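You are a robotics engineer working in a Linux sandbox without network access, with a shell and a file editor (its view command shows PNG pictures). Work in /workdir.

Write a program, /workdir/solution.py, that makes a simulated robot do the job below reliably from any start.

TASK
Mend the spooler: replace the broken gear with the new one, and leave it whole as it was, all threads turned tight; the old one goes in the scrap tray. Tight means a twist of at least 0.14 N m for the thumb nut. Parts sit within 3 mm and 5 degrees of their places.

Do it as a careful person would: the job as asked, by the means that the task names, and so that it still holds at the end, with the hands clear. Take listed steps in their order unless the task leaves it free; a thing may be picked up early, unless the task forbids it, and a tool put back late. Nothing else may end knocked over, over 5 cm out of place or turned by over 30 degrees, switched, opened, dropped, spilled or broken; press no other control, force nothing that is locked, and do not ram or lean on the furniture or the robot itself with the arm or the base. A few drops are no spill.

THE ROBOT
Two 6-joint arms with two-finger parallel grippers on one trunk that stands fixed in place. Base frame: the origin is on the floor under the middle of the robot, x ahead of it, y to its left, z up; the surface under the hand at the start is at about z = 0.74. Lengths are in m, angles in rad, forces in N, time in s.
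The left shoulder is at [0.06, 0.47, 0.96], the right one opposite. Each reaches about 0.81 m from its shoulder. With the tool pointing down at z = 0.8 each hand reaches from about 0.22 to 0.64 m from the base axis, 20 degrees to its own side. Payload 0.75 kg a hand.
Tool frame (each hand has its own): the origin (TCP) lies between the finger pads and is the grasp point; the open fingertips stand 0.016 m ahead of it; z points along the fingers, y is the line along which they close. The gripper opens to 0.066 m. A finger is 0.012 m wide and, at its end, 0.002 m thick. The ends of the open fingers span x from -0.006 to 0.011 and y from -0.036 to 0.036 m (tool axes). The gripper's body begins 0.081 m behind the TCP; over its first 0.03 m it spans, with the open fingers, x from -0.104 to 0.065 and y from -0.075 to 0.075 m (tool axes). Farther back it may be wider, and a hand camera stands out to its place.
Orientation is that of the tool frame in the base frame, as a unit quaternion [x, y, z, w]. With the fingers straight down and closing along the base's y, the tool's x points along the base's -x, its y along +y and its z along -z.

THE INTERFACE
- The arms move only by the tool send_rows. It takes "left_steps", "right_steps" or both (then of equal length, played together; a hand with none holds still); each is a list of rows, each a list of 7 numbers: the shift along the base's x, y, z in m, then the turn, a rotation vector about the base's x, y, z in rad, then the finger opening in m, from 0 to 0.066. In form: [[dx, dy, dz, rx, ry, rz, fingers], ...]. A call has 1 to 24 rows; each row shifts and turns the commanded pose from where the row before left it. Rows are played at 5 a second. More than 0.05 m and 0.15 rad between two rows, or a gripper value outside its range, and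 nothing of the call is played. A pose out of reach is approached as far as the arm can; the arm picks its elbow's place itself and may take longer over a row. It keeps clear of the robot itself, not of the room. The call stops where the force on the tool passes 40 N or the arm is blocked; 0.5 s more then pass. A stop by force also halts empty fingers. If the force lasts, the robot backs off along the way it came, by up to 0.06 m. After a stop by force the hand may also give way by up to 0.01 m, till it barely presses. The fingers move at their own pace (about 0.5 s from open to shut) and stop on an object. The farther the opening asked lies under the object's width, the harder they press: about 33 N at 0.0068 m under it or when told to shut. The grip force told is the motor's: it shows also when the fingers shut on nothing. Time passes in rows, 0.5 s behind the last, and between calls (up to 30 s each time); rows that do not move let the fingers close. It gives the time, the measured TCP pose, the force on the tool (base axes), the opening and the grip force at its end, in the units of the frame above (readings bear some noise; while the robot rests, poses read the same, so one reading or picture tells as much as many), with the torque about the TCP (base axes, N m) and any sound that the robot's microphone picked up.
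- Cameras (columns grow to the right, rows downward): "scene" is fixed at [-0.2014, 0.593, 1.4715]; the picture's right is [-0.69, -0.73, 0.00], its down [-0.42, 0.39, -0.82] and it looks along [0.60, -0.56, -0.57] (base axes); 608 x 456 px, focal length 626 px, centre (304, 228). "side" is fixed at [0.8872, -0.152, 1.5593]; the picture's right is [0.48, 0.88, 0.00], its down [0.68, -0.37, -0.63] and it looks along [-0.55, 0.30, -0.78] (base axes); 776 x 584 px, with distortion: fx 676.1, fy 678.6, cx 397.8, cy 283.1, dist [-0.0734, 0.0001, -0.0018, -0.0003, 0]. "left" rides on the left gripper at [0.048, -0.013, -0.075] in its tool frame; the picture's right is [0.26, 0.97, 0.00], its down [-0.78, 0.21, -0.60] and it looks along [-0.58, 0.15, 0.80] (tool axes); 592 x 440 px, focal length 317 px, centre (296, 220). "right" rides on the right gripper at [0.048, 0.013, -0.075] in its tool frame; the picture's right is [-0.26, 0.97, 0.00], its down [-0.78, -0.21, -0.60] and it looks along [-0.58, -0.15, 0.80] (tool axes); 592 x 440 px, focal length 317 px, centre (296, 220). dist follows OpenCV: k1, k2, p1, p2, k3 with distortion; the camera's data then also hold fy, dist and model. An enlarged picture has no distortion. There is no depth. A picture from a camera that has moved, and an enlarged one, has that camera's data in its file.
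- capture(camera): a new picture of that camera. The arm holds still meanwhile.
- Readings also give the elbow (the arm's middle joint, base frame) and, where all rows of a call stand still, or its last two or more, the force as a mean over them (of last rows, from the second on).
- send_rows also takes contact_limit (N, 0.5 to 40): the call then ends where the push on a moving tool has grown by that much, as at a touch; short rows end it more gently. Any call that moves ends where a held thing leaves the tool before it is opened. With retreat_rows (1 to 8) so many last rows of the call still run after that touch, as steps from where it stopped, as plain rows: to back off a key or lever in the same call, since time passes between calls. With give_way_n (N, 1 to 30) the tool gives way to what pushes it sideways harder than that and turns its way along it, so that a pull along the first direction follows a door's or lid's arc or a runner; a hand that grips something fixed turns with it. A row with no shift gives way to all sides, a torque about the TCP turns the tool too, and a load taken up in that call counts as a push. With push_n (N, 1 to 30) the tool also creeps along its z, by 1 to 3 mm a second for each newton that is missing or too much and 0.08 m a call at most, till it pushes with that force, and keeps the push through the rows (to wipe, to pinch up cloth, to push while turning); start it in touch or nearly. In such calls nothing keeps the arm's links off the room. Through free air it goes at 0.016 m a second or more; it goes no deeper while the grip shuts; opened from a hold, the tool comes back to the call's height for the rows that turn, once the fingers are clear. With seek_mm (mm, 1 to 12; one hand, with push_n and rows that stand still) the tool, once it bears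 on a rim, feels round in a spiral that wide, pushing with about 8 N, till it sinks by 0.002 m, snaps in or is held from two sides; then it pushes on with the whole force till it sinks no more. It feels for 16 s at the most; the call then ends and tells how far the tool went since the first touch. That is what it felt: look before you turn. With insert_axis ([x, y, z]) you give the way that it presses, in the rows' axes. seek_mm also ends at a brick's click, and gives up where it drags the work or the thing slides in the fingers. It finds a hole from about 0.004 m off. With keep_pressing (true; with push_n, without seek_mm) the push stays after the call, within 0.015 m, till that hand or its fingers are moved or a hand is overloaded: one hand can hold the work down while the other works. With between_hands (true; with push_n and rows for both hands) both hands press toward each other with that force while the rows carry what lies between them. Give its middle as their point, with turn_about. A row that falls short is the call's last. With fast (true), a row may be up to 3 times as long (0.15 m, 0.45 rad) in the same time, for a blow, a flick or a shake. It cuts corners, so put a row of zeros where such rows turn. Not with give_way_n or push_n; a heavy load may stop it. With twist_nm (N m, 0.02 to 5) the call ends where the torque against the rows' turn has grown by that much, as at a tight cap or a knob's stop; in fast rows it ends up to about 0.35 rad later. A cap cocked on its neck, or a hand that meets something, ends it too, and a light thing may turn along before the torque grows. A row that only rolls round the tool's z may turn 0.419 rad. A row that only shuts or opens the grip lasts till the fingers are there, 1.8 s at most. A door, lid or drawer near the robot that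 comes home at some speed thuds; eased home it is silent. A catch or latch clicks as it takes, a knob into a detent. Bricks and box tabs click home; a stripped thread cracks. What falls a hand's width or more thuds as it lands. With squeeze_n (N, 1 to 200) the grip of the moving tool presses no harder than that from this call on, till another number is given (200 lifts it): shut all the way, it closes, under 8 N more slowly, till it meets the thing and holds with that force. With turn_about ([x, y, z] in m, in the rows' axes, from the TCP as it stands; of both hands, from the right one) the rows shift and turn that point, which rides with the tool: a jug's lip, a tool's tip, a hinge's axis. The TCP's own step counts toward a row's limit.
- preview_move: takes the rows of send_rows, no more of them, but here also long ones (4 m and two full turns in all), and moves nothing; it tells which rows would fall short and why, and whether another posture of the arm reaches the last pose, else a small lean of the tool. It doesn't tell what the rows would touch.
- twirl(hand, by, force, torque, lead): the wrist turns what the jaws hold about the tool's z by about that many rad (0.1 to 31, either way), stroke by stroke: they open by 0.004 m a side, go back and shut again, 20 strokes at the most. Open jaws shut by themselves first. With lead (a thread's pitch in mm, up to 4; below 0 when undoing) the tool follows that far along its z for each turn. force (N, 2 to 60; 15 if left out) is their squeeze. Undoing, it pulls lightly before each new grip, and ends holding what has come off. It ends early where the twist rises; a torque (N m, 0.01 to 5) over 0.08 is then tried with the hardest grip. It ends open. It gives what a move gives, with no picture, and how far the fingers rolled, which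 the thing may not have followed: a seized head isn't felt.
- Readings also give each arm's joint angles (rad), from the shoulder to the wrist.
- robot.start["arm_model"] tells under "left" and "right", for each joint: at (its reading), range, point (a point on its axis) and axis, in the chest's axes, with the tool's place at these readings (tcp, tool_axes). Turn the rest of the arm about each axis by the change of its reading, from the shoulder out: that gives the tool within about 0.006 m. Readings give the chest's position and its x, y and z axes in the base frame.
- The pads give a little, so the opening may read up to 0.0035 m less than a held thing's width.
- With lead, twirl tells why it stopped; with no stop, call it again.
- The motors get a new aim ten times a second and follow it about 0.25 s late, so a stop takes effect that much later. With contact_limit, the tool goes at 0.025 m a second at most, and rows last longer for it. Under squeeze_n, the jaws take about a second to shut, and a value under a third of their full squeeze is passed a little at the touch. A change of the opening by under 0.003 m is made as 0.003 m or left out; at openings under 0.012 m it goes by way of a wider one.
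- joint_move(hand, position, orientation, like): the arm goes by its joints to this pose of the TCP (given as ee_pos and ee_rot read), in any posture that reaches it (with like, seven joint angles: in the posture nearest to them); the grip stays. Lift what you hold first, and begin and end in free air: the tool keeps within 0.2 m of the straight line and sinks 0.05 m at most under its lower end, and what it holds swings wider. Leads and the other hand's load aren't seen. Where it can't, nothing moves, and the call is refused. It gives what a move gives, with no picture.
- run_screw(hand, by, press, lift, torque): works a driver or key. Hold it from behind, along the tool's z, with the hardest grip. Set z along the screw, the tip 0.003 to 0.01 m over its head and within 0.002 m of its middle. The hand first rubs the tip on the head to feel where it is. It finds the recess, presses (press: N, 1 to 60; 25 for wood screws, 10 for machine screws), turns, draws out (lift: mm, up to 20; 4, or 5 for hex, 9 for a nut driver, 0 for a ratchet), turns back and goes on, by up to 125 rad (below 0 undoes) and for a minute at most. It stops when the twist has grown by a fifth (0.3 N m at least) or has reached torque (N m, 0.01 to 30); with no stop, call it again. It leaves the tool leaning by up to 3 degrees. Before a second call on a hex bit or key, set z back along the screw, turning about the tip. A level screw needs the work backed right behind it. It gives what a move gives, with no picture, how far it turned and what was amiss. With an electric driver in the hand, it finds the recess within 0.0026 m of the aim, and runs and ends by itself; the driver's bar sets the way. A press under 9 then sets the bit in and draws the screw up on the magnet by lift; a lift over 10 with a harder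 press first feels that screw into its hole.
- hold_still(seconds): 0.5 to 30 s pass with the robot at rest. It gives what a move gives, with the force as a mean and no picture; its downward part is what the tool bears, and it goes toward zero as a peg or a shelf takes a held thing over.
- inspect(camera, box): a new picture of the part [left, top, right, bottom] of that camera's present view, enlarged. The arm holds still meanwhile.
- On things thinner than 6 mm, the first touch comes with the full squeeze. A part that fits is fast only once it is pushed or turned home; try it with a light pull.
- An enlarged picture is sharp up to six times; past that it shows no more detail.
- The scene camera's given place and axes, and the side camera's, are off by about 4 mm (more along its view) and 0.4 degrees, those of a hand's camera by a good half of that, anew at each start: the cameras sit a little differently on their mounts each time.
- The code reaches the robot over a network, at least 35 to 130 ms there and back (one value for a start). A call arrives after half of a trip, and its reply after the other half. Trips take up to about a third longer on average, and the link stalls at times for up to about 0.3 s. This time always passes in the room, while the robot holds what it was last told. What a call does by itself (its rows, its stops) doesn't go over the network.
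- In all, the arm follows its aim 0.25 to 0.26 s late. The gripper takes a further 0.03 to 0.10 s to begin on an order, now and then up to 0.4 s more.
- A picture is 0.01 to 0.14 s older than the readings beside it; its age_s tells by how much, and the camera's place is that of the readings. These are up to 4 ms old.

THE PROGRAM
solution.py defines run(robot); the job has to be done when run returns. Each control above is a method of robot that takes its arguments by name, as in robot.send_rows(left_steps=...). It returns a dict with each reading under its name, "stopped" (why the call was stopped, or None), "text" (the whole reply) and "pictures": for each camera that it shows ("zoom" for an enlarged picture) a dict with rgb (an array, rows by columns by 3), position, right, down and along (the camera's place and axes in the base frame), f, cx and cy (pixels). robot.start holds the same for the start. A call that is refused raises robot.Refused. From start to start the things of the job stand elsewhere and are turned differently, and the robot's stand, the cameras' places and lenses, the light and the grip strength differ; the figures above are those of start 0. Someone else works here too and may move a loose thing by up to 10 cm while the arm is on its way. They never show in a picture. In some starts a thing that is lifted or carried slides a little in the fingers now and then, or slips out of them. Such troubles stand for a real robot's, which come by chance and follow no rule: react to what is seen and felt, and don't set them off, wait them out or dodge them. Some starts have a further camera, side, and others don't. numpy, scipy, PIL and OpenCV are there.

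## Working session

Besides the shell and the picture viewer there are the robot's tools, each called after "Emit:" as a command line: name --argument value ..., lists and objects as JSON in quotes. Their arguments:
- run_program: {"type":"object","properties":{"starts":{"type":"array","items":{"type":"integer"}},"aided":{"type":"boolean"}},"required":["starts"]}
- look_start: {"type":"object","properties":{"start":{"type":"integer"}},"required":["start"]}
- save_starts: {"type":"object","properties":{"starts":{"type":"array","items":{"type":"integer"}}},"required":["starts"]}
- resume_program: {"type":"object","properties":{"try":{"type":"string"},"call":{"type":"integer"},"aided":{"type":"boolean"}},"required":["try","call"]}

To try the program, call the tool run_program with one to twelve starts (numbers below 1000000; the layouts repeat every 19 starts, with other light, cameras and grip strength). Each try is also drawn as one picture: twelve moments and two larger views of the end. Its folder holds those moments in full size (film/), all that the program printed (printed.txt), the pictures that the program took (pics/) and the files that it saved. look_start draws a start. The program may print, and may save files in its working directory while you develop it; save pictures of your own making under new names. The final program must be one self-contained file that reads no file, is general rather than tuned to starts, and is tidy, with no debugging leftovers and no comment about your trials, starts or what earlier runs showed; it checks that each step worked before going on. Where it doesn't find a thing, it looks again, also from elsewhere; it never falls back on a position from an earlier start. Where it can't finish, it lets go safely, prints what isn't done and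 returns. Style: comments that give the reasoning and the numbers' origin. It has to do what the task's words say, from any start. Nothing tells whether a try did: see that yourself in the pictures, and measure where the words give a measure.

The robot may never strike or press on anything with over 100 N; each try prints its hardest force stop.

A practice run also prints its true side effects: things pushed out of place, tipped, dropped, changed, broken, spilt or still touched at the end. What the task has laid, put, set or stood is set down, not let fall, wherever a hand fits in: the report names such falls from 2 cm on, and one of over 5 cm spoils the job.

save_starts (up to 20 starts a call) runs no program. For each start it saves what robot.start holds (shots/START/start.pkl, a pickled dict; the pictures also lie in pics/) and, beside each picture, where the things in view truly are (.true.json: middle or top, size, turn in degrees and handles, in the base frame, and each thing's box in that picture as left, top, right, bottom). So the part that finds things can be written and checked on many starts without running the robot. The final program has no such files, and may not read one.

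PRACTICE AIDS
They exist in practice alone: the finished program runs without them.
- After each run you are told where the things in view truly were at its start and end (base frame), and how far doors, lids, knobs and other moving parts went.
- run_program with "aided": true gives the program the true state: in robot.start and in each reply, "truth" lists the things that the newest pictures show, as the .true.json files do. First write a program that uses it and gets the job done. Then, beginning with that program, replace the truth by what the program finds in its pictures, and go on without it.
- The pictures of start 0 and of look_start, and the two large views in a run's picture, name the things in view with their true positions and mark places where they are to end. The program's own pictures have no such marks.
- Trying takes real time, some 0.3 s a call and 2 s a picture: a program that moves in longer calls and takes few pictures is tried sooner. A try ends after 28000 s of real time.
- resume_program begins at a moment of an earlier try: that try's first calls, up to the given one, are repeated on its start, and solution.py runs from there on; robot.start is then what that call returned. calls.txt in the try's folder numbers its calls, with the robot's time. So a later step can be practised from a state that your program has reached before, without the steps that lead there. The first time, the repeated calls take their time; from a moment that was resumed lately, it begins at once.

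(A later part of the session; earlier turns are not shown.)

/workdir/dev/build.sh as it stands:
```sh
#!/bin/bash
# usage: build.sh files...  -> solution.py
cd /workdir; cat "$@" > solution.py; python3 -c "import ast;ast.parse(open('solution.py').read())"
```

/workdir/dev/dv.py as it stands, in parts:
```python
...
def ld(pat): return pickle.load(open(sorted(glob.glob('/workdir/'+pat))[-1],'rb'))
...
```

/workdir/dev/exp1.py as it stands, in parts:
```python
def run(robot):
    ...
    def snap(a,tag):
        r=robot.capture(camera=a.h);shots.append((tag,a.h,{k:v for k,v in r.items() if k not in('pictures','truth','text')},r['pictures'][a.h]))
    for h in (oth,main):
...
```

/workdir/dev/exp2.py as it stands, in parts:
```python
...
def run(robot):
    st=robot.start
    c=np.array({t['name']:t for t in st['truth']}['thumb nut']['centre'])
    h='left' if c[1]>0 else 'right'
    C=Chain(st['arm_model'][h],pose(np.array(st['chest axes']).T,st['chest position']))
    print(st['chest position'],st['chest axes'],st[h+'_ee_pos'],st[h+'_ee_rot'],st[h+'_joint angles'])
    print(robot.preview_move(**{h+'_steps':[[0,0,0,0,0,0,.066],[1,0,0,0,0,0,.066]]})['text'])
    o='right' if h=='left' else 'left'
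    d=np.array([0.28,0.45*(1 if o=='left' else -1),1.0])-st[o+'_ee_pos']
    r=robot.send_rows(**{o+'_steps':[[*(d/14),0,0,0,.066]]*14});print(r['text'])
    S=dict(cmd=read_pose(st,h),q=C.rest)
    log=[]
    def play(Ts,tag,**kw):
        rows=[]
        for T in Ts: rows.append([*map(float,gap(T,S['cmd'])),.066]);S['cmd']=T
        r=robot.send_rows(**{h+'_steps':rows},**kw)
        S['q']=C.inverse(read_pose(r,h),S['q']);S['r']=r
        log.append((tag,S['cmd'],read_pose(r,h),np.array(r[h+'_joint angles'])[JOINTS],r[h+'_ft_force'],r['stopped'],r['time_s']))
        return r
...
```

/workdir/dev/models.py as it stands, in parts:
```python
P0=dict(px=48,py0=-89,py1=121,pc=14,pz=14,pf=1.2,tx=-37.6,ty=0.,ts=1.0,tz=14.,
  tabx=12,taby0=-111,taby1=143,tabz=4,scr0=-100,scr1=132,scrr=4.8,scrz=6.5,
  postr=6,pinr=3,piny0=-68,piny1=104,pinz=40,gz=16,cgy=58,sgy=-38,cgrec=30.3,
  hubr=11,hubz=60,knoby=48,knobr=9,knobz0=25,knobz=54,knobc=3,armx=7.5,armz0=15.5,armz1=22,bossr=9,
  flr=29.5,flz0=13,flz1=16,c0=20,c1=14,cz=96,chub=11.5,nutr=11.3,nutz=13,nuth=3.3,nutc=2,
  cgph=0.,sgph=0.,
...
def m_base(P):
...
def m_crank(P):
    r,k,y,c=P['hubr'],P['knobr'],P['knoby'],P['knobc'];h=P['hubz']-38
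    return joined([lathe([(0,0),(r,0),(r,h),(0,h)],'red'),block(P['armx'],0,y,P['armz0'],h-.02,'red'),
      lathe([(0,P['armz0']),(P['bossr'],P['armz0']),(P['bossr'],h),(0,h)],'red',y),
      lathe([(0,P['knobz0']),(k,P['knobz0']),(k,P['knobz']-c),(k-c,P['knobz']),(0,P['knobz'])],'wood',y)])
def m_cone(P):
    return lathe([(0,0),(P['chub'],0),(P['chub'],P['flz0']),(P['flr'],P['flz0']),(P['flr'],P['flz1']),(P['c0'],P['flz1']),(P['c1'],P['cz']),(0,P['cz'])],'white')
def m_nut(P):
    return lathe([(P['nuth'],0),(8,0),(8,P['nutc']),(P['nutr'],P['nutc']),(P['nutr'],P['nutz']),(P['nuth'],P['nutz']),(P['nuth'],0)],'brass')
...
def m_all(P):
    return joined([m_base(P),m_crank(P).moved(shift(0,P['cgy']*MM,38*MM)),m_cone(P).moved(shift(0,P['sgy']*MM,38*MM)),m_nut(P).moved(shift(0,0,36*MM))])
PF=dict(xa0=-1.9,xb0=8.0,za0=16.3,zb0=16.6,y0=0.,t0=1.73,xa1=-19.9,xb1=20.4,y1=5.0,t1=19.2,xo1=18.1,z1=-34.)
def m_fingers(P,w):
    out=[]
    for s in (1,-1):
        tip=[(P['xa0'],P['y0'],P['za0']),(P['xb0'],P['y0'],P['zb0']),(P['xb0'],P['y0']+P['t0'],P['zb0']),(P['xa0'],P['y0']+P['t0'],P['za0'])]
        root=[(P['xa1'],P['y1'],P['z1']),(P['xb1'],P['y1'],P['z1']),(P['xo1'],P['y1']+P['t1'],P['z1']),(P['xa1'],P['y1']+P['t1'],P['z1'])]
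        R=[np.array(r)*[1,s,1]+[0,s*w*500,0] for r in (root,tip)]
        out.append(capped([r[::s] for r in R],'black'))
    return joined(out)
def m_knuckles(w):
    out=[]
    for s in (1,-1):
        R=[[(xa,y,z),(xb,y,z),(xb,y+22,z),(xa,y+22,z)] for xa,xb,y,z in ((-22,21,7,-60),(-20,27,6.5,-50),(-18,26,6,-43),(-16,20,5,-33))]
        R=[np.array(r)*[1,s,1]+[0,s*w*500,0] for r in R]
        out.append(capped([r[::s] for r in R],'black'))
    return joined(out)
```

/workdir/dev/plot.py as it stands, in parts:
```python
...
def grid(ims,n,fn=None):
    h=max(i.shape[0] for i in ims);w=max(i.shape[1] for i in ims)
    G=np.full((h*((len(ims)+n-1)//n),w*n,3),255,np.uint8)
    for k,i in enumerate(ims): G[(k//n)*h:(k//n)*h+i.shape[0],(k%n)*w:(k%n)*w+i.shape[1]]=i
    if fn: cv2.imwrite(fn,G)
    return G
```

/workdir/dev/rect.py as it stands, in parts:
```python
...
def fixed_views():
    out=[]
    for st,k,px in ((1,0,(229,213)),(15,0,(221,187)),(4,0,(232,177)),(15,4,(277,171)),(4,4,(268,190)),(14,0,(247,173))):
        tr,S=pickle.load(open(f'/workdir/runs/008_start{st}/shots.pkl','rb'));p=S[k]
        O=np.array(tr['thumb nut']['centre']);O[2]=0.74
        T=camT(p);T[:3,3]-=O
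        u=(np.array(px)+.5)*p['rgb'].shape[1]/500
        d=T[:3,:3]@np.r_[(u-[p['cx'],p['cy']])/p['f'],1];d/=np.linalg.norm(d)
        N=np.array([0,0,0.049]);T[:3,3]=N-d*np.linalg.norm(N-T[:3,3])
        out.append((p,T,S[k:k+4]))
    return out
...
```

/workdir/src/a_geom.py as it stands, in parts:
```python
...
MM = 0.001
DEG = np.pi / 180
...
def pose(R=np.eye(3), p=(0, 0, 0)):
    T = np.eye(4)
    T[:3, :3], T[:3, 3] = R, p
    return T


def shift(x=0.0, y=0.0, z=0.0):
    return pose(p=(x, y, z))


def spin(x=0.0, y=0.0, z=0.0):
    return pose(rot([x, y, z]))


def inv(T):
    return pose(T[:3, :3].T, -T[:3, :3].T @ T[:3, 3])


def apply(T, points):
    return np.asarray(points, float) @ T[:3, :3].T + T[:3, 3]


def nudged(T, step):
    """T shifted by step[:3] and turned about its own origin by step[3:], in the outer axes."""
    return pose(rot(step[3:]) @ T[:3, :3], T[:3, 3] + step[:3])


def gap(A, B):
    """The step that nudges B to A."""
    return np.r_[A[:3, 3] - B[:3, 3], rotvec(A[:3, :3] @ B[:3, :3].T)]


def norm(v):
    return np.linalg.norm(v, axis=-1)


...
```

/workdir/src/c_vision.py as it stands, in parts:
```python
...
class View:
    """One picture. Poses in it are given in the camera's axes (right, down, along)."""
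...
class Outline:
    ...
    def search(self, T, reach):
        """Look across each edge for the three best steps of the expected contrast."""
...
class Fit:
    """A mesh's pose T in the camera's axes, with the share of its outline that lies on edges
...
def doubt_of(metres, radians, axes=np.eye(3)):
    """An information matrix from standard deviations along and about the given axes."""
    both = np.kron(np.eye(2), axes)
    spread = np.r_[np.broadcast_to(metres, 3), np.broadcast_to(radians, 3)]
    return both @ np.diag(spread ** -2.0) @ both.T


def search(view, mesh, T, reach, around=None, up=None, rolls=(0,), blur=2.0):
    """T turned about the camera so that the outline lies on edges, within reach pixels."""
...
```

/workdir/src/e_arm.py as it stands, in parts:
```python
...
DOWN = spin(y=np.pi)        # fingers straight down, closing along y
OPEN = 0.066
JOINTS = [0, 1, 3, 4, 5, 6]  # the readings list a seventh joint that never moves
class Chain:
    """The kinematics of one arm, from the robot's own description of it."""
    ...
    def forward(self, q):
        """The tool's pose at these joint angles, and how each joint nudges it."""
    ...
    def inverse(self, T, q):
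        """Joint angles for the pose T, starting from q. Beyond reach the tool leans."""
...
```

```bash
cd /workdir; cat >> src/e_arm.py <<'E'


class Hand:
    """One arm. Poses given to it and by it are true ones: the readings, corrected by the joint
    offsets (zero) and the small rest (local) that its camera has shown."""

    # Half the dead band that friction gives each joint (rad), measured by stepping to and fro.
    PLAY = np.array([2.5, 13.0, 4.0, 2.0, 2.0, 2.0]) * 1e-3

    def __init__(self, robot, side):
        self.robot, self.side = robot, side
        start = robot.start
        chest = pose(np.array(start["chest axes"]).T, start["chest position"])
        self.chain = Chain(start["arm_model"][side], chest)
        self.shoulder = self.chain.points[1]
        self.q = self.chain.rest
        self.zero, self.local = np.zeros(6), np.zeros(6)
        self.lead = np.zeros(6)         # how far each joint's aim is ahead of the joint
        self.told_mount = inv(self.chain.tool) @ View(start["pictures"][side]).camera
        self.mount = self.told_mount    # the camera's true pose in the tool frame
        self.order = OPEN               # the opening last asked for
        self.held = None
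        self.note(start)

    def note(self, reply):
        """Take in the readings. The joints are rounded coarsely, the position finely: merge them."""
        side = self.side
        q = np.array(reply[side + "_joint angles"])[JOINTS]
        read = pose(Rotation.from_quat(reply[side + "_ee_rot"]).as_matrix(), reply[side + "_ee_pos"])
        self.q = self.merged(q, read, 0.7e-3)
        self.width = reply[side + "_grip_width"]
        self.force = np.array(reply.get(side + "_mean force", reply[side + "_ft_force"]))

    def merged(self, q, read, roughness):
        now, jacobian = self.chain.forward(q)
        weight = 0.7e-3 / np.repeat([0.05 * MM, roughness], 3)
        J = jacobian * weight[:, None]
        return q + np.linalg.solve(J.T @ J + np.eye(6), J.T @ (gap(read, now) * weight))

    @property
    def tool(self):
        return nudged(self.chain.forward(self.q + self.zero)[0], self.local)

    @property
    def camera(self):
        return self.tool @ self.mount

    def angles(self, T, near=None):
        near = self.q if near is None else near
        return self.chain.inverse(nudged(T, -self.local), near + self.zero) - self.zero

    def follow(self, path, width=None, rest=0, pressing=False, **options):
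        """Play a list of joint angles, one row each, leading every joint through its dead band."""
        self.order = self.order if width is None else float(np.clip(width, 0, OPEN))
        begin, last, lead = self.q, self.q, np.clip(self.lead, -self.PLAY, self.PLAY)
        aims = [self.q + self.lead]
        for q in path:
            moving = abs(q - last) > 0.3e-3
            lead = np.where(moving, np.sign(q - last) * self.PLAY, lead)
            last = np.where(moving, q, last)
            aims.append(q + lead)
        aims += aims[-1:] * rest
        poses = [self.chain.forward(aim)[0] for aim in aims]
        rows = [[*map(float, gap(b, a)), self.order] for a, b in zip(poses, poses[1:])]
        for k in range(0, len(rows), 24):
            reply = self.robot.send_rows(**{self.side + "_steps": rows[k:k + 24]}, **options)
            self.note(reply)
            if reply["stopped"]:
                self.lead = np.zeros(6)
                return reply
        self.lead = aims[-1] - self.q
        if not pressing:
            # A joint that did not budge has more dead band than thought: push it on next time.
            stuck = abs(self.q - begin) < 0.3 * abs(last - begin)
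            self.lead = np.clip(self.lead, -self.PLAY, self.PLAY) * np.where(stuck, 0.7, 1.0)
        return reply

    def line(self, goal, pace=0.03):
        start, q, path = self.tool, self.q, []
        step = gap(goal, start)
        count = int(np.ceil(max(norm(step[:3]) / pace, norm(step[3:]) / 0.1, 1)))
        for k in range(1, count + 1):
            q = self.angles(nudged(start, step * k / count), q)
            path.append(q)
        return path

    def go(self, goal, pace=0.03, **options):
        return self.follow(self.line(goal, pace), **options)

    def settle(self, goal, across=0.6 * MM, height=1.0 * MM, turn=0.6 * DEG, tries=8):
        """Correct till the tool is at the goal. The wrist joints move in jerks, so once the
        bearing is near enough they rest and the three big joints do the fine work."""
        for _ in range(tries):
            miss = gap(goal, self.tool)
            askew = norm(miss[3:]) > turn
            if norm(miss[:2]) < across and abs(miss[2]) < height and not askew:
                return True
            if askew or norm(miss[:3]) > 4 * MM:
                self.go(goal)
            else:
                J = self.chain.forward(self.q + self.zero)[1][:3, :3]
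                step = np.linalg.solve(J.T @ J + 0.03 ** 2 * np.eye(3), J.T @ miss[:3])
                self.follow([self.q + np.r_[step, 0, 0, 0]])
        return False

    def grip(self, width, **options):
        """Move the fingers alone."""
        self.order = float(np.clip(width, 0, OPEN))
        reply = self.robot.send_rows(**{self.side + "_steps": [[0] * 6 + [self.order]] * 2}, **options)
        self.note(reply)
        return reply

    def picture(self, box=None):
        if box is None:
            view = View(self.robot.capture(camera=self.side)["pictures"][self.side])
            self.q = self.merged(self.q, view.camera @ inv(self.told_mount), 0.15e-3)
            return view
        return View(self.robot.inspect(camera=self.side, box=box)["pictures"]["zoom"])


def facing(point, heading, lean=0.0):
    """A tool pose with a level closing line. The camera looks toward the heading, and the
    fingers lean that way."""
    return shift(*point) @ spin(z=heading) @ spin(y=-lean) @ DOWN
E
cat > dev/exp3.py <<'E'
import pickle,time,glob
np.set_printoptions(precision=2,suppress=True,linewidth=220)
def cross_matrix(v): return np.cross(np.eye(3),v)
class Dev:
    def __init__(s,robot): s.r=robot;s.n=0;s.start=robot.start;s.Refused=robot.Refused;s.truth={t['name']:t for t in robot.start.get('truth',[])}
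    def __getattr__(s,k):
        f=getattr(s.r,k)
        def g(**kw):
            s.n+=1;r=f(**kw)
            s.truth.update({t['name']:t for t in r.get('truth',[])})
            if r.get('stopped'): print('   [%d] stopped:'%s.n,r['stopped'])
            return r
        return g
class Rig:
    LOCAL=np.repeat([0.6*MM,0.2*DEG],3)**2
    def __init__(s,robot,B):
        s.robot=robot;s.hands={h:Hand(robot,h) for h in ('left','right')};s.B=B
        s.P=np.zeros((30,30));s.P[:6,:6]=np.diag(np.array([.02,.02,.004,.1*DEG,.1*DEG,2*DEG])**2)
        s.last={};s.shots=[]
        for h,k in zip(s.hands.values(),(6,18)):
            h.slot=k;J=h.chain.forward(h.q)[1][:3]
            s.P[k:k+6,k:k+6]=np.linalg.inv(np.diag((np.array([1,1,1.5,3,3,3])*DEG)**-2.)+J.T@J/.005**2)
            s.P[k+6:k+12,k+6:k+12]=np.diag(s.LOCAL);h.seen_from=h.tool
    def fingers(s,h): return (m_fingers(PF,h.width)+m_knuckles(h.width)).moved(inv(h.mount))
    def find_mount(s,h):
        v=h.picture();T=inv(h.mount)
        f=Fit([v],m_fingers(PF,h.width),T,inv(h.told_mount),doubt_of(.003,.3*DEG),m_knuckles(h.width).moved(T),-T[:3,2],(16,8,4,2,2))
        h.mount=inv(f.T);print('mount',h.side,gap(h.mount,h.told_mount)*[1e3,1e3,1e3,57,57,57],round(f.support,2))
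    def look(s,h,mesh,tag='',around=None,reach=0):
        v=h.picture();k=h.slot
        moved=gap(h.tool,h.seen_from);keep=np.exp(-norm(moved[:3])/.1-norm(moved[3:])/.8);h.seen_from=h.tool
        L=slice(k+6,k+12);h.local=h.local*keep;s.P[L]*=keep;s.P[:,L]*=keep;s.P[L,L]+=np.diag(s.LOCAL)*(1-keep**2*0.9)
        cam=h.camera;R=np.kron(np.eye(2),cam[:3,:3].T);lever=np.eye(6);lever[:3,3:]=-cross_matrix(s.B[:3,3]-h.tool[:3,3])
        H=np.zeros((6,30));H[:,:6]=R;H[:,L]=-R@lever;H[:,k:k+6]=H[:,L]@h.chain.forward(h.q+h.zero)[1]
        S=H@s.P@H.T;doubt=np.linalg.inv(S);T0=inv(cam)@s.B;T=T0
        ar=s.fingers(h)
        if around is not None: ar=ar+around
        if reach: T,sc=search(v,mesh,T0,reach,ar,T0[:3,2],np.array([-6,-3,0,3,6])*DEG)
        f=Fit([v],mesh,T,T0,doubt,ar,T[:3,2],(10,6,4,2,2) if reach else (5,3,2))
        d=gap(f.T,T0)
        print('look',tag,'sup',round(f.support,2),int(f.count),'innov',d*[1e3,1e3,1e3,57,57,57])
        if f.support>0.3:
            K=s.P@H.T@doubt;x=K@d;s.P-=K@(S-np.linalg.inv(f.information))@K.T
            s.B=nudged(s.B,x[:6])
            for g in s.hands.values(): g.zero=g.zero+x[g.slot:g.slot+6];g.local=g.local+x[g.slot+6:g.slot+12]
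        s.keep(h,v,tag);return v,f
    def keep(s,h,v,tag):
        s.shots.append(dict(tag=tag,side=h.side,pic=dict(rgb=v.rgb,f=v.f,cx=v.centre[0]+.5,cy=v.centre[1]+.5,position=v.camera[:3,3],right=v.camera[:3,0],down=v.camera[:3,1],along=v.camera[:3,2]),
            told=h.camera if v.f<400 else h.tool@h.mount@inv(h.chain.forward(h.q)[0]@h.told_mount)@v.camera,tool=h.tool,mount=h.mount,B=s.B,width=h.width,truth=dict(s.robot.truth),q=h.q))
    def zoom(s,h,P,size,tag):
        v=View(s.shots[-1]['pic']) if 0 else None
        c=apply(inv(h.camera),P);px=c[:2]/c[2]*317.3+[296,220];w=size/c[2]*317.3/2;hh=w*440/592
        px=np.clip(px,[w,hh],[592-w,440-hh])
        s.keep(h,h.picture([int(px[0]-w),int(px[1]-hh),int(px[0]+w),int(px[1]+hh)]),tag)
    def save(s): pickle.dump(s.shots,open('shots.pkl','wb'))
    def mark(s,name):
        r=s.robot;sh=s.shots;s.robot=None;s.shots=[]
        for h in s.hands.values(): h.robot=None
        pickle.dump((r.n,{k:v for k,v in s.__dict__.items() if k!='hands'},{k:{a:(b.__dict__ if a=='chain' else b) for a,b in h.__dict__.items()} for k,h in s.hands.items()}),open(f'mark_{name}.pkl','wb'))
        s.robot=r;s.shots=sh
        for h in s.hands.values(): h.robot=r
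        print('MARK',name,'call',r.n);s.save()
def restore(robot,path):
    n,d,H=pickle.load(open(path,'rb'));s=Rig.__new__(Rig);s.__dict__.update(d);s.robot=robot;robot.n=n;s.hands={}
    for k,hd in H.items():
        h=Hand.__new__(Hand);h.__dict__.update(hd);c=Chain.__new__(Chain);c.__dict__.update(hd['chain']);h.chain=c;h.robot=robot;s.hands[k]=h
    return s
U=[1e3,1e3,1e3,57.3,57.3,57.3]
def radial(h,p): return np.arctan2(p[1]-h.shoulder[1],p[0]-h.shoulder[0])
def settle(h,T,tag,**kw):
    n=h.robot.n;ok=h.settle(T,**kw);print('settle',tag,ok,h.robot.n-n,gap(T,h.tool)*U)
def up(T,z): return shift(0,0,z)@T
def tr(rig,*names):
    for n in names:
        t=rig.robot.truth.get(n);print('   truth',n,t and {k:v for k,v in t.items() if k in('centre','yaw','tilt')})
def begin(robot):
    c=robot.truth['thumb nut']['centre'];rig=Rig(robot,shift(c[0],c[1],.74))
    h=rig.hands['left' if c[1]>0 else 'right'];o=rig.hands['right' if c[1]>0 else 'left'];sg=1 if c[1]>0 else -1
    o.go(facing([.28,-sg*.45,1.0],0))
    M=m_all(P0);P=lambda x,y,z:apply(rig.B,np.array([x,y,z])*MM)
    h.go(facing(P(-40,20,200),0),rest=1);rig.find_mount(h)
    rig.look(h,M,'first',reach=60)
    hd=radial(h,P(0,0,0))
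    h.go(facing(P(-30,20,180),hd,10*DEG),rest=1);rig.look(h,M,'second')
    h.go(facing(P(0,20*sg,170),-sg*90*DEG),rest=1);rig.look(h,M,'third')
    print('zero',h.zero/DEG,'B',gap(rig.B,shift(c[0],c[1],.74))*U)
    return rig,h
def setdown(rig,h,T,tag):
    h.go(up(T,.012));settle(h,up(T,.012),tag,across=2*MM,height=2*MM,turn=1*DEG)
    r=h.go(up(T,-.008),pace=.002,contact_limit=4)
    print('setdown',tag,gap(h.tool,T)*U,h.force,h.width)
def run(robot):
    robot=Dev(robot);rig,h=begin(robot);P=lambda x,y,z:apply(rig.B,np.array([x,y,z])*MM)
    M=m_all(P0);base=m_base(P0)
    crank=m_crank(P0).moved(shift(0,.058,.038));nut=m_nut(P0).moved(shift(0,0,.036))
    hd=radial(h,P(0,-38,0))
    # cone
    G=facing(P(0,-38,126),hd);h.go(up(G,.04),width=.05);settle(h,up(G,.04),'pre cone');rig.look(h,M,'pre cone')
    G=facing(P(0,-38,126),hd);h.go(G,pace=.01);settle(h,G,'cone');rig.look(h,M,'at cone')
    h.grip(0);print('grip',h.width,gap(h.tool,G)*U,h.force);rig.look(h,M,'cone gripped')
    for z in (.005,.01,.02,.04):
        h.go(up(G,z),pace=.005);print('lift',z,gap(h.tool,G)*U,h.force,h.width)
    cone=lambda: m_cone(P0).moved(inv(h.mount)@inv(G)@rig.B@shift(0,-.038,.038))
    rig.look(h,base+crank+nut,'cone up',cone());tr(rig,'winding cone')
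    D=facing(P(-110,-100,126-38),hd);h.go(up(D,.078));setdown(rig,h,D,'cone');h.grip(.05);h.go(up(D,.05),pace=.01);rig.keep(h,h.picture(),'cone down');tr(rig,'winding cone')
    rig.mark('cone')
    # crank
    h.go(up(D,.10));G=facing(P(0,58,44+16),-90*DEG)
    h.go(up(G,.13));h.go(up(G,.06),width=.045);settle(h,up(G,.06),'pre crank');rig.look(h,base+crank+nut,'pre crank');rig.zoom(h,P(0,-38,45),.07,'spindle')
    G=facing(P(0,58,44+16),-90*DEG);h.go(G,pace=.01);settle(h,G,'crank');rig.look(h,base+crank+nut,'at crank')
    h.grip(0);print('grip',h.width,gap(h.tool,G)*U,h.force)
    for z in (.005,.01,.02,.04):
        h.go(up(G,z),pace=.005);print('lift',z,gap(h.tool,G)*U,h.force,h.width)
    cr=m_crank(P0).moved(inv(h.mount)@inv(G)@rig.B@shift(0,.058,.038))
    rig.look(h,base+nut,'crank up',cr);tr(rig,'spooler crank')
    D=facing(P(-90,70,60-38),-90*DEG);h.go(up(D,.078));setdown(rig,h,D,'crank');h.grip(.045);h.go(up(D,.06),pace=.01);rig.keep(h,h.picture(),'crank down');tr(rig,'spooler crank')
    rig.mark('crank')
    h.go(up(D,.13),width=.066)
    for k,(p,hd,ln) in enumerate([((0,30,110),0,0),((0,0,100),-45,0),((0,20,90),-90,10),((-30,20,80),0,30)]):
        h.go(facing(P(*p),hd*DEG,ln*DEG),rest=1);rig.look(h,base+nut,f'open{k}')
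        for y in (-38,0,58): rig.zoom(h,P(0,y,42),.06,f'open{k} z{y}')
    h.go(facing(P(0,0,110),-45*DEG))
    rig.mark('open')
E
dev/build.sh src/a_geom.py src/b_mesh.py src/c_vision.py dev/models.py src/e_arm.py dev/exp3.py
```

```text
(no output)
```

Emit:
run_program --starts '[8]' --aided true

```text
start 8: the program ran to its end; ended at 82 s after 80 calls; force stops 0; side effects: none; picture: runs/011_start8/film.png
truly, at the start (base frame, m): crank gear middle [0.37, 0.122, 0.773], turned -90.0 degrees; spindle gear middle [0.37, 0.026, 0.773], turned -90.0 degrees; new gear middle [0.225, 0.051, 0.746], turned -61.0 degrees; gear cover middle [0.37, 0.082, 0.773], turned -90.0 degrees; thumb nut middle [0.37, 0.064, 0.782], turned -90.0 degrees; spooler crank middle [0.37, 0.145, 0.805], turned -90.0 degrees; winding cone middle [0.37, 0.026, 0.826], turned -90.0 degrees; broken gear middle [0.37, 0.064, 0.762], turned -82.0 degrees; scrap tray top [0.244, 0.302, 0.744], turned -66.0 degrees; leaflet middle [0.589, 0.182, 0.873], turned -92.0 degrees; scrap tray middle [0.244, 0.302, 0.755], turned -66.0 degrees
truly, at the end (base frame, m): crank gear middle [0.37, 0.122, 0.773], turned -89.0 degrees; spindle gear middle [0.37, 0.026, 0.773], turned -91.0 degrees; new gear middle [0.225, 0.051, 0.746], turned -61.0 degrees; gear cover middle [0.37, 0.082, 0.773], turned -90.0 degrees; thumb nut middle [0.37, 0.064, 0.782], turned -90.0 degrees; spooler crank middle [0.282, 0.16, 0.762], turned -88.0 degrees; winding cone middle [0.259, -0.034, 0.788], turned -90.0 degrees; broken gear middle [0.37, 0.064, 0.762], turned -82.0 degrees; scrap tray top [0.244, 0.302, 0.744], turned -66.0 degrees; leaflet middle [0.589, 0.182, 0.873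], turned -92.0 degrees; scrap tray middle [0.244, 0.302, 0.755], turned -66.0 degrees
0.57 -0.14  0.1  -0.02 -0.08 -0.02]
grip 0.0281 [ 0.54  0.52  1.29 -0.11 -0.13 -0.19] [ 3.28 -4.22 -0.08]
look cone gripped sup 0.54 453 innov [ 0.05 -0.05  0.02  0.03 -0.06 -0.03]
lift 0.005 [ 0.16  0.9   2.87  0.06  0.01 -0.11] [ 0.8 -1.9 -5.9] 0.0281
lift 0.01 [ 0.12  0.22 10.37  0.14  0.13 -0.02] [ 0.8 -0.8 -2.5] 0.0281
lift 0.02 [ 1.13 -1.23 22.65  0.08  0.05  0.09] [ 1.9 -2.  -1.2] 0.0281
lift 0.04 [ 0.16 -0.99 41.47 -0.26 -0.21  0.05] [ 1.  -1.6 -2.2] 0.0281
look cone up sup 0.6 424 innov [ 0.58  0.24 -0.13  0.04  0.04  0.07]
   truth winding cone {'centre': [0.37, 0.025, 0.866], 'yaw': -90.0, 'tilt': 1}
settle cone True 0 [-0.34 -0.01 -0.09  0.11  0.18  0.13]
   [32] stopped: stopped in row 7 (left hand): the force on the tool changed by as much as was asked; the commanded pose now lies on the row's line, as far along as the tool got
setdown cone [-0.44  1.6   1.85  0.16  0.24  0.02] [ 0.6 -0.9  0. ] 0.0281
   truth winding cone {'centre': [0.259, -0.034, 0.788], 'yaw': -90.0, 'tilt': 0}
MARK cone call 35
settle pre crank True 2 [-0.28  0.33  0.92 -0.07 -0.18  0.07]
look pre crank sup 0.58 598 innov [-0.45  0.34  0.19  0.17  0.06 -0.08]
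settle crank True 0 [-0.31 -0.49 -0.56  0.12  0.23  0.26]
look at crank sup 0.59 486 innov [-0.86 -0.13  0.56  0.08  0.04  0.05]
grip 0.021 [-0.33  0.53  0.47 -0.13 -0.11 -0.13] [-0.88  0.75  4.94]
lift 0.005 [-0.5   0.76  1.56  0.03  0.09  0.23] [ 0.6 -0.6 -3.5] 0.021
lift 0.01 [-0.07  0.21 10.82 -0.08  0.04 -0.19] [-0.3  0.  -1.1] 0.021
lift 0.02 [ 0.98 -0.92 21.51 -0.11 -0.03 -0.24] [ 1.3 -0.4 -2.1] 0.021
lift 0.04 [ 1.02 -0.36 41.13  0.1  -0.17  0.58] [ 0.5 -1.1 -2.1] 0.021
look crank up sup 0.5 305 innov [ 0.08  0.23 -0.18 -0.03  0.12 -0.14]
   truth spooler crank {'centre': [0.371, 0.144, 0.846], 'yaw': -89.0, 'tilt': 1}
settle crank True 2 [-0.97  0.42  0.07 -0.13  0.11 -0.1 ]
   [55] stopped: stopped in row 9 (left hand): the force on the tool changed by as much as was asked; the commanded pose now lies on the row's line, as far along as the tool got
setdown crank [ 1.06  0.13  0.77  0.44  0.01 -0.15] [-1.6  0.1 -1.3] 0.021
   truth spooler crank {'centre': [0.282, 0.16, 0.762], 'yaw': -88.0, 'tilt': 18}
MARK crank call 58
look open0 sup 0.39 384 innov [-0.38 -0.27 -0.18  0.02  0.17 -0.14]
look open1 sup 0.48 535 innov [-0.3  -0.06 -0.45  0.01 -0.02  0.08]
look open2 sup 0.53 610 innov [-0.44 -0.27  0.08  0.05 -0.1  -0.16]
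look open3 sup 0.33 257 innov [-1.18 -0.42 -1.1  -0.05 -0.06 -0.06]
MARK open call 80
```

```bash
cd /workdir; head -24 runs/011_start8/printed.txt; cat >> dev/dv.py <<'E'
def sheet(shots,sel,n=3,fn='/tmp/v.png',gamma=.75):
    ims=[]
    for s in shots:
        if sel(s['tag']):
            i=np.ascontiguousarray(np.uint8(255*(s['pic']['rgb'][...,::-1]/255.)**gamma));cv2.putText(i,s['tag'],(5,430),0,.6,(0,255,255),2);ims.append(i)
    grid(ims,n,fn)
E
python3 - <<'E'
exec(open('/workdir/dev/dv.py').read())
S=ld('runs/011_start8/shots.pkl')
sheet(S,lambda t:t.startswith('open') and ' ' in t)
sheet(S,lambda t:t in('at cone','cone gripped','cone up','cone down','at crank','crank up','crank down','open1','open3'),3,'/tmp/w.png')
E
```

```text
mount left [ 0.75  0.34 -3.68 -0.13 -0.04 -0.12] 0.91
look first sup 0.59 604 innov [-0.78 -7.62 -6.28  3.12  0.51 -3.14]
look second sup 0.56 528 innov [-0.76 -0.12  0.67  0.11 -0.06 -0.04]
look third sup 0.6 545 innov [-0.3   0.38 -0.47 -0.04 -0.09 -0.09]
zero [ 1.2   0.26  0.03 -3.52 -0.08 -0.86] B [ 0.32  2.72 -0.68 -0.02  0.   -0.03]
settle pre cone True 3 [-0.14 -0.31 -0.39  0.51  0.02 -0.19]
look pre cone sup 0.58 509 innov [-0.33  0.15 -0.38  0.04 -0.16  0.06]
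settle cone True 7 [-0.32  0.02 -0.68  0.14  0.14  0.27]
look at cone sup 0.59 509 innov [-0.57 -0.14  0.1  -0.02 -0.08 -0.02]
grip 0.0281 [ 0.54  0.52  1.29 -0.11 -0.13 -0.19] [ 3.28 -4.22 -0.08]
look cone gripped sup 0.54 453 innov [ 0.05 -0.05  0.02  0.03 -0.06 -0.03]
lift 0.005 [ 0.16  0.9   2.87  0.06  0.01 -0.11] [ 0.8 -1.9 -5.9] 0.0281
lift 0.01 [ 0.12  0.22 10.37  0.14  0.13 -0.02] [ 0.8 -0.8 -2.5] 0.0281
lift 0.02 [ 1.13 -1.23 22.65  0.08  0.05  0.09] [ 1.9 -2.  -1.2] 0.0281
lift 0.04 [ 0.16 -0.99 41.47 -0.26 -0.21  0.05] [ 1.  -1.6 -2.2] 0.0281
look cone up sup 0.6 424 innov [ 0.58  0.24 -0.13  0.04  0.04  0.07]
   truth winding cone {'centre': [0.37, 0.025, 0.866], 'yaw': -90.0, 'tilt': 1}
settle cone True 0 [-0.34 -0.01 -0.09  0.11  0.18  0.13]
   [32] stopped: stopped in row 7 (left hand): the force on the tool changed by as much as was asked; the commanded pose now lies on the row's line, as far along as the tool got
setdown cone [-0.44  1.6   1.85  0.16  0.24  0.02] [ 0.6 -0.9  0. ] 0.0281
   truth winding cone {'centre': [0.259, -0.034, 0.788], 'yaw': -90.0, 'tilt': 0}
MARK cone call 35
settle pre crank True 2 [-0.28  0.33  0.92 -0.07 -0.18  0.07]
look pre crank sup 0.58 598 innov [-0.45  0.34  0.19  0.17  0.06 -0.08]
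```

View /tmp/v.png

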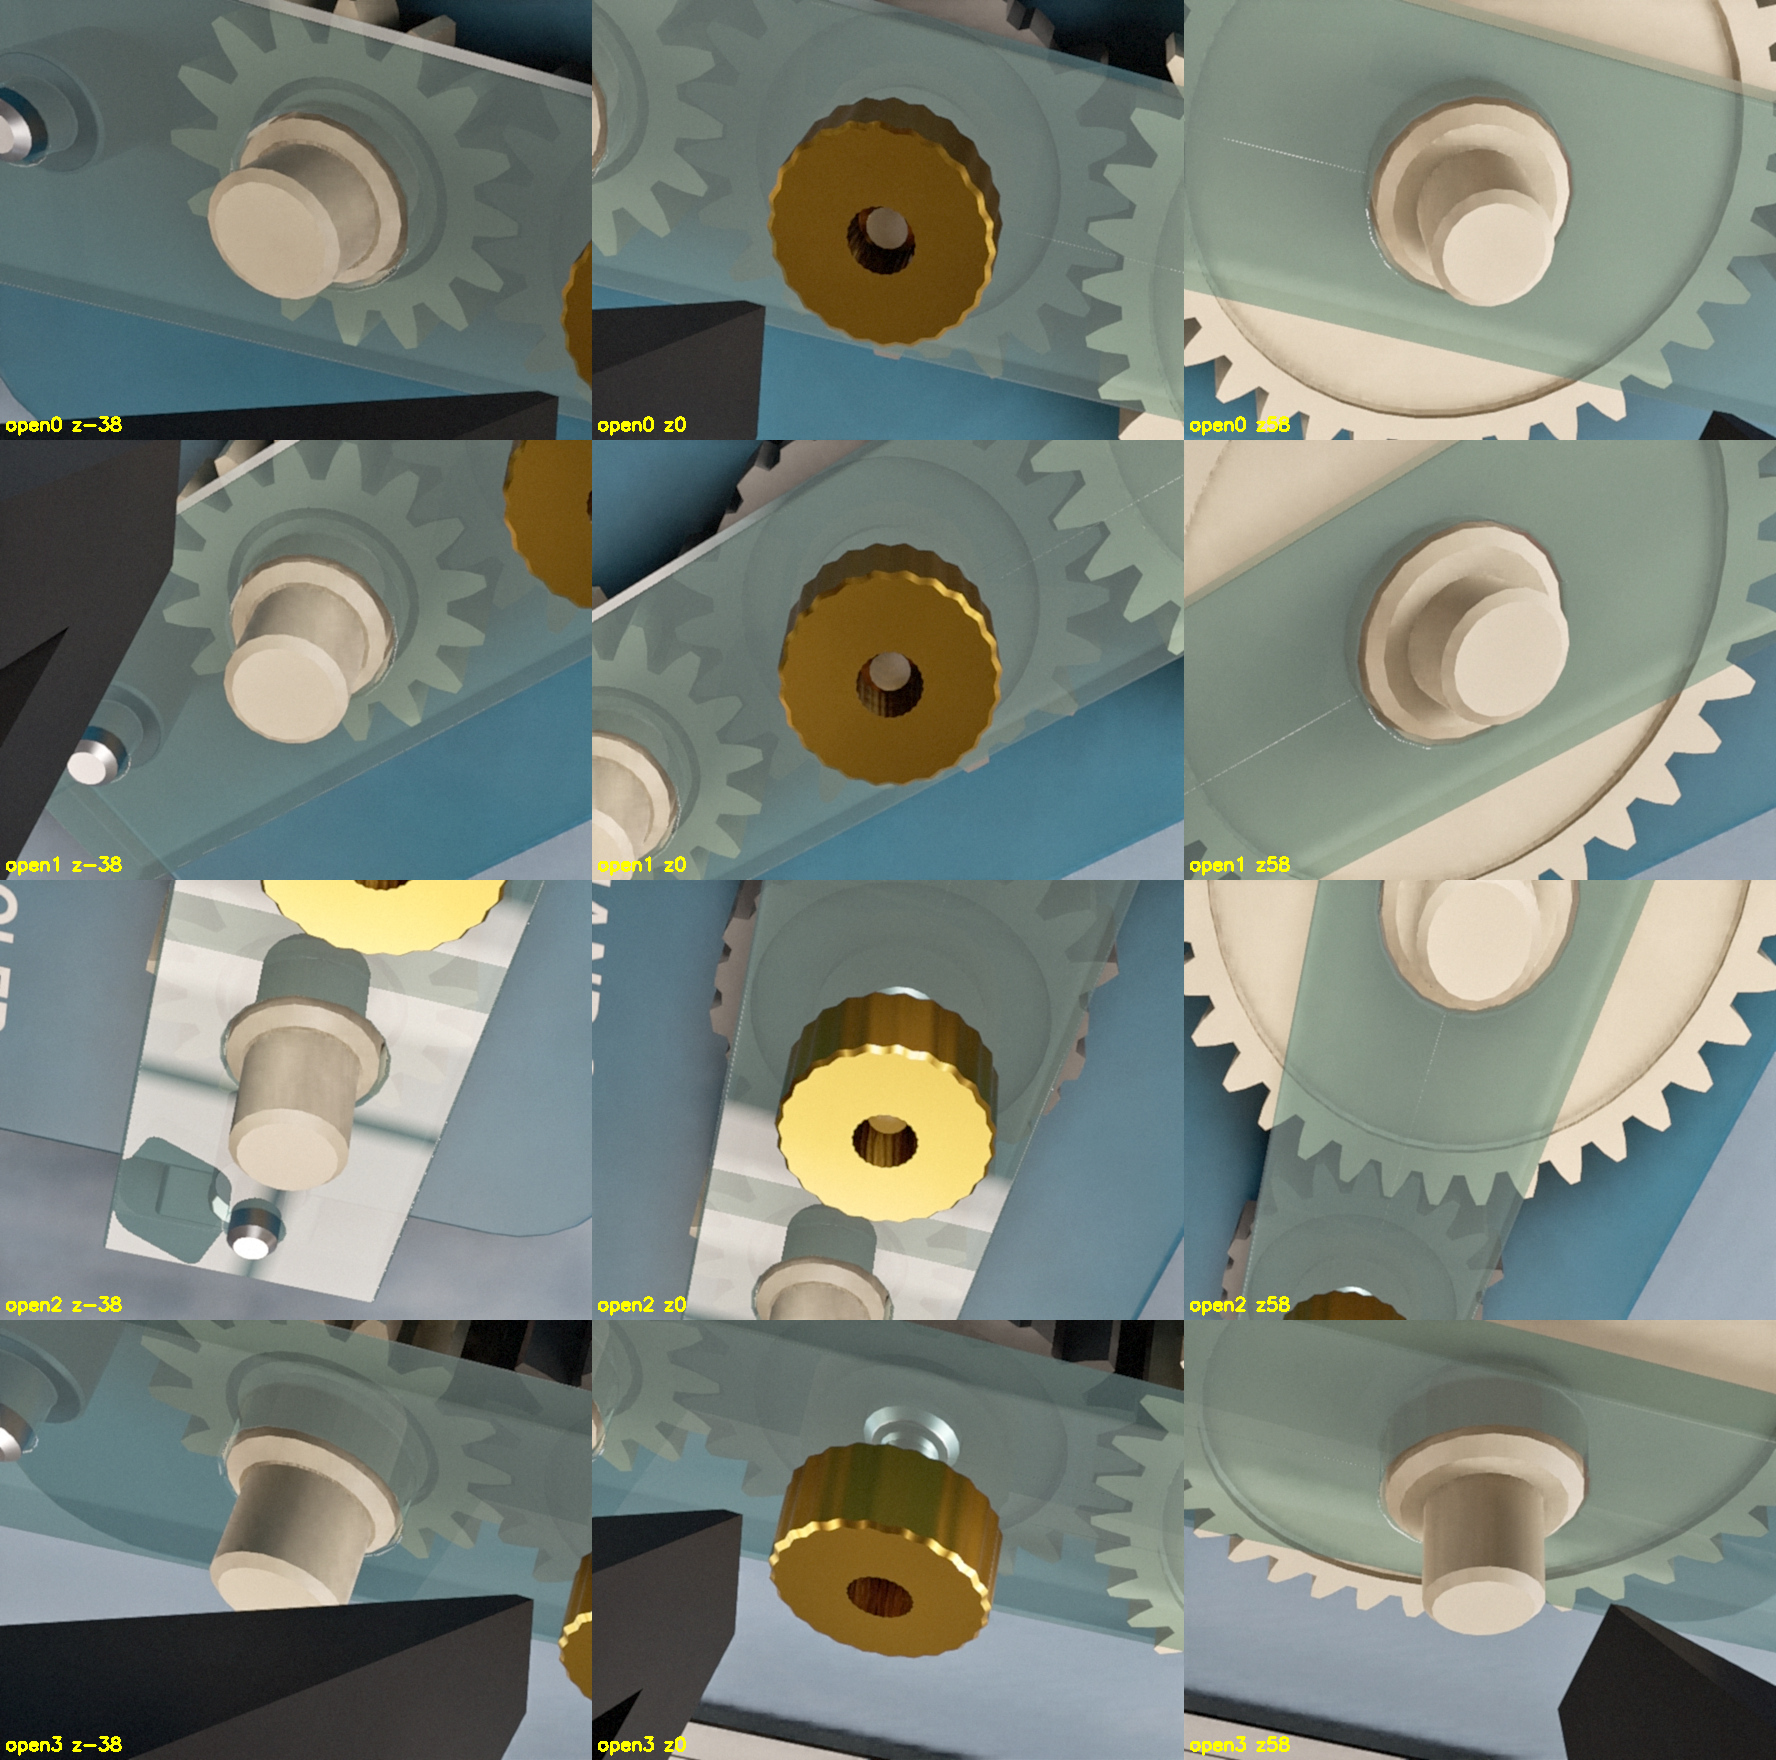

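View /tmp/w.png

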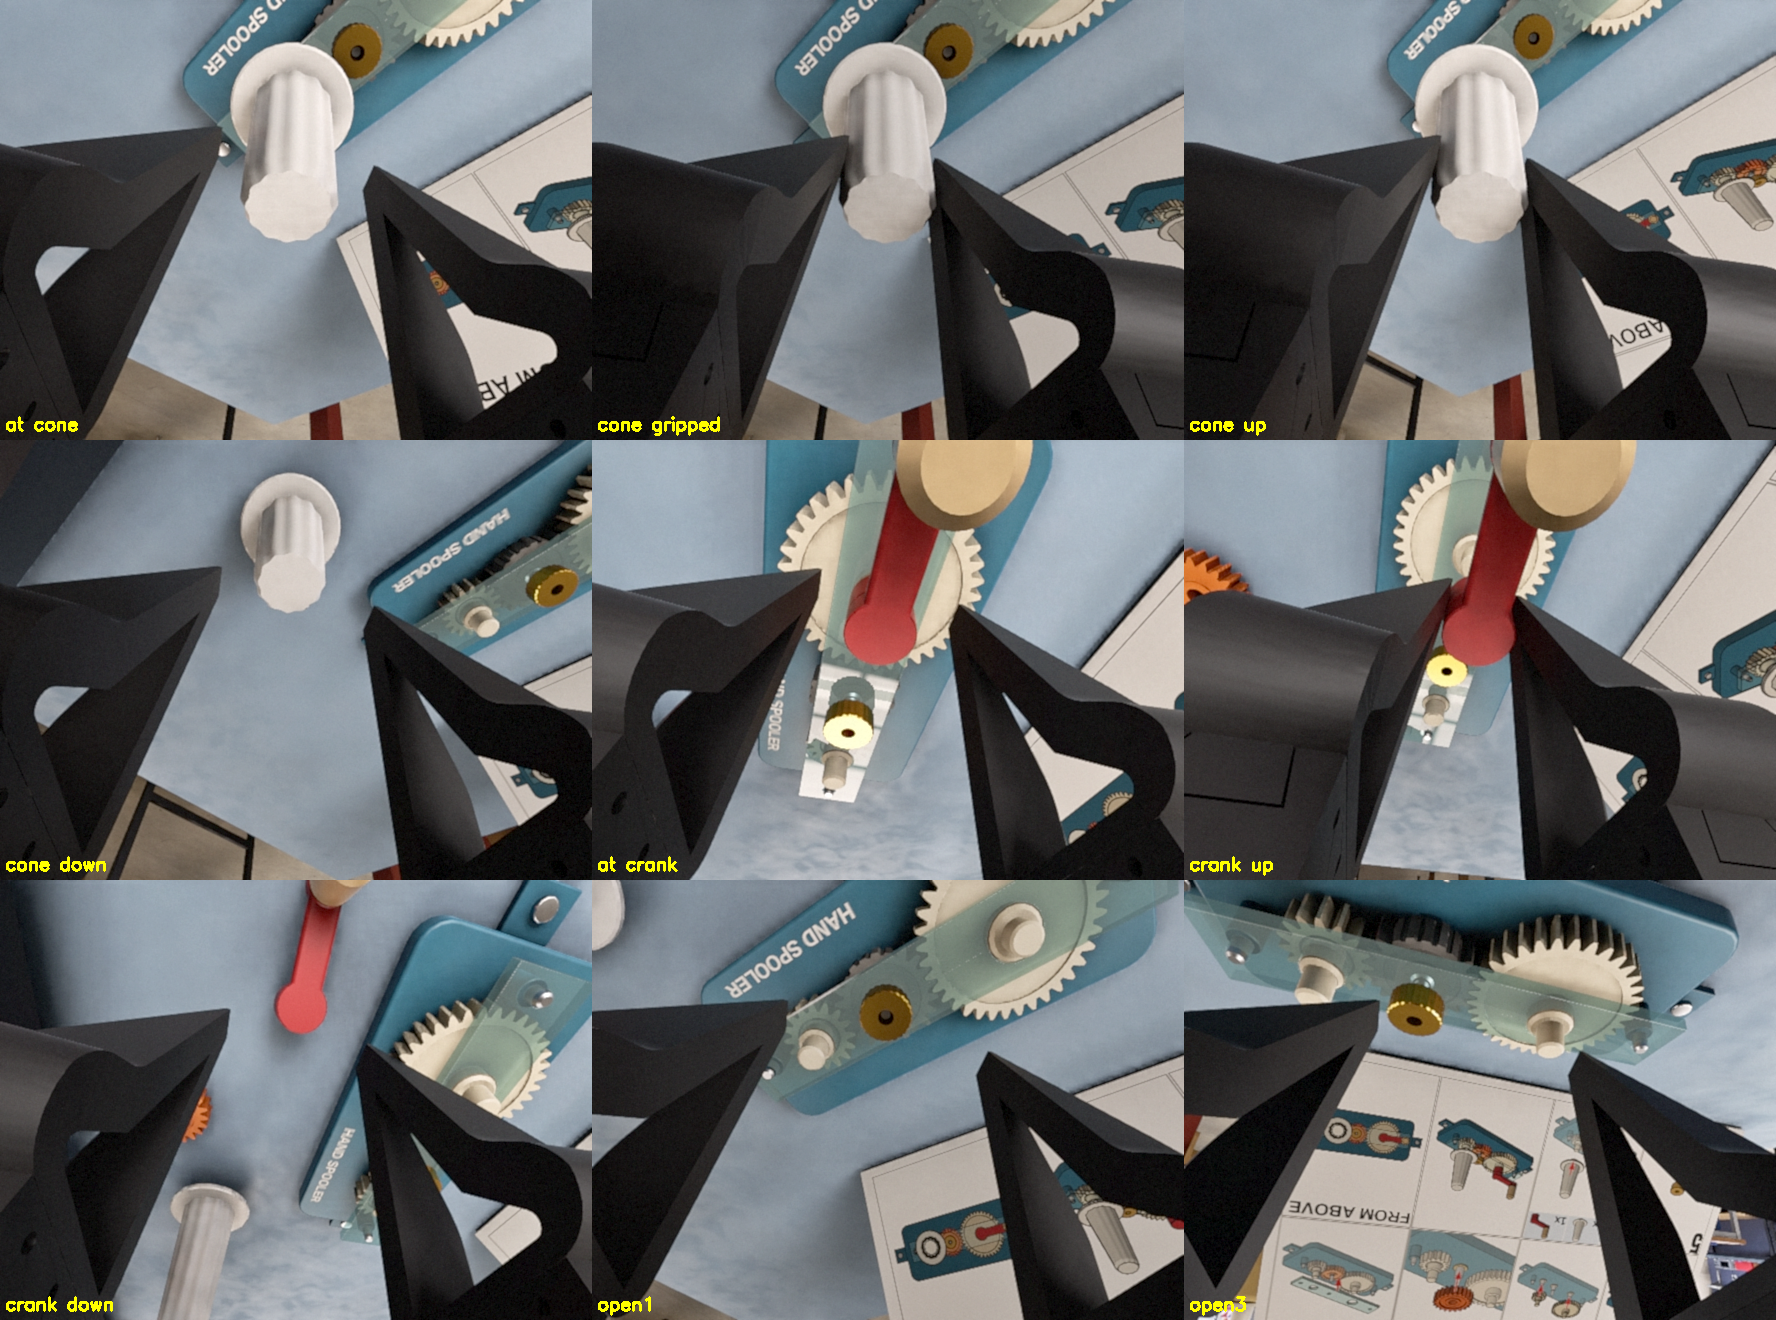

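```bash
cd /workdir; python3 - <<'E'
s=open('dev/exp3.py').read()
i=s.index('def run(robot)')
open('dev/lib1.py','w').write(s[:i])
E
cat > dev/exp4.py <<'E'
def run(robot):
    robot=Dev(robot);rig=restore(robot,'/workdir/runs/011_start8/mark_open.pkl');h=rig.hands['left'];P=lambda x,y,z:apply(rig.B,np.array([x,y,z])*MM)
    base=m_base(P0);nut=m_nut(P0).moved(shift(0,0,.036))
    hd=-50*DEG
    G=facing(P(0,0,55),hd);h.go(up(G,.025),width=.034);settle(h,up(G,.025),'pre nut');rig.look(h,base+nut,'pre nut')
    G=facing(P(0,0,55),hd);h.go(G,pace=.01);settle(h,G,'nut');rig.look(h,base+nut,'at nut')
    G=facing(P(0,0,55),hd);settle(h,G,'nut')
    rig.mark('nut')
    for k in range(7):
        q0=h.q;t=time.time()
        r=robot.twirl(hand='left',by=-6.28,force=25,torque=0.4,lead=-1.0);h.note(r)
        print(r['text'] if k==0 else r['text'].split('\n')[-1],r['time_s'],time.time()-t)
        print('after',gap(h.tool,G)*U,h.force,h.width,h.q-q0);h.order=h.width;h.lead*=0
        rig.keep(h,h.picture(),f'tw{k}');tr(rig,'thumb nut')
        if h.width<.024: break
    rig.mark('undone')
E
dev/build.sh src/a_geom.py src/b_mesh.py src/c_vision.py dev/models.py src/e_arm.py dev/lib1.py dev/exp4.py
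```

```text
(no output)
```

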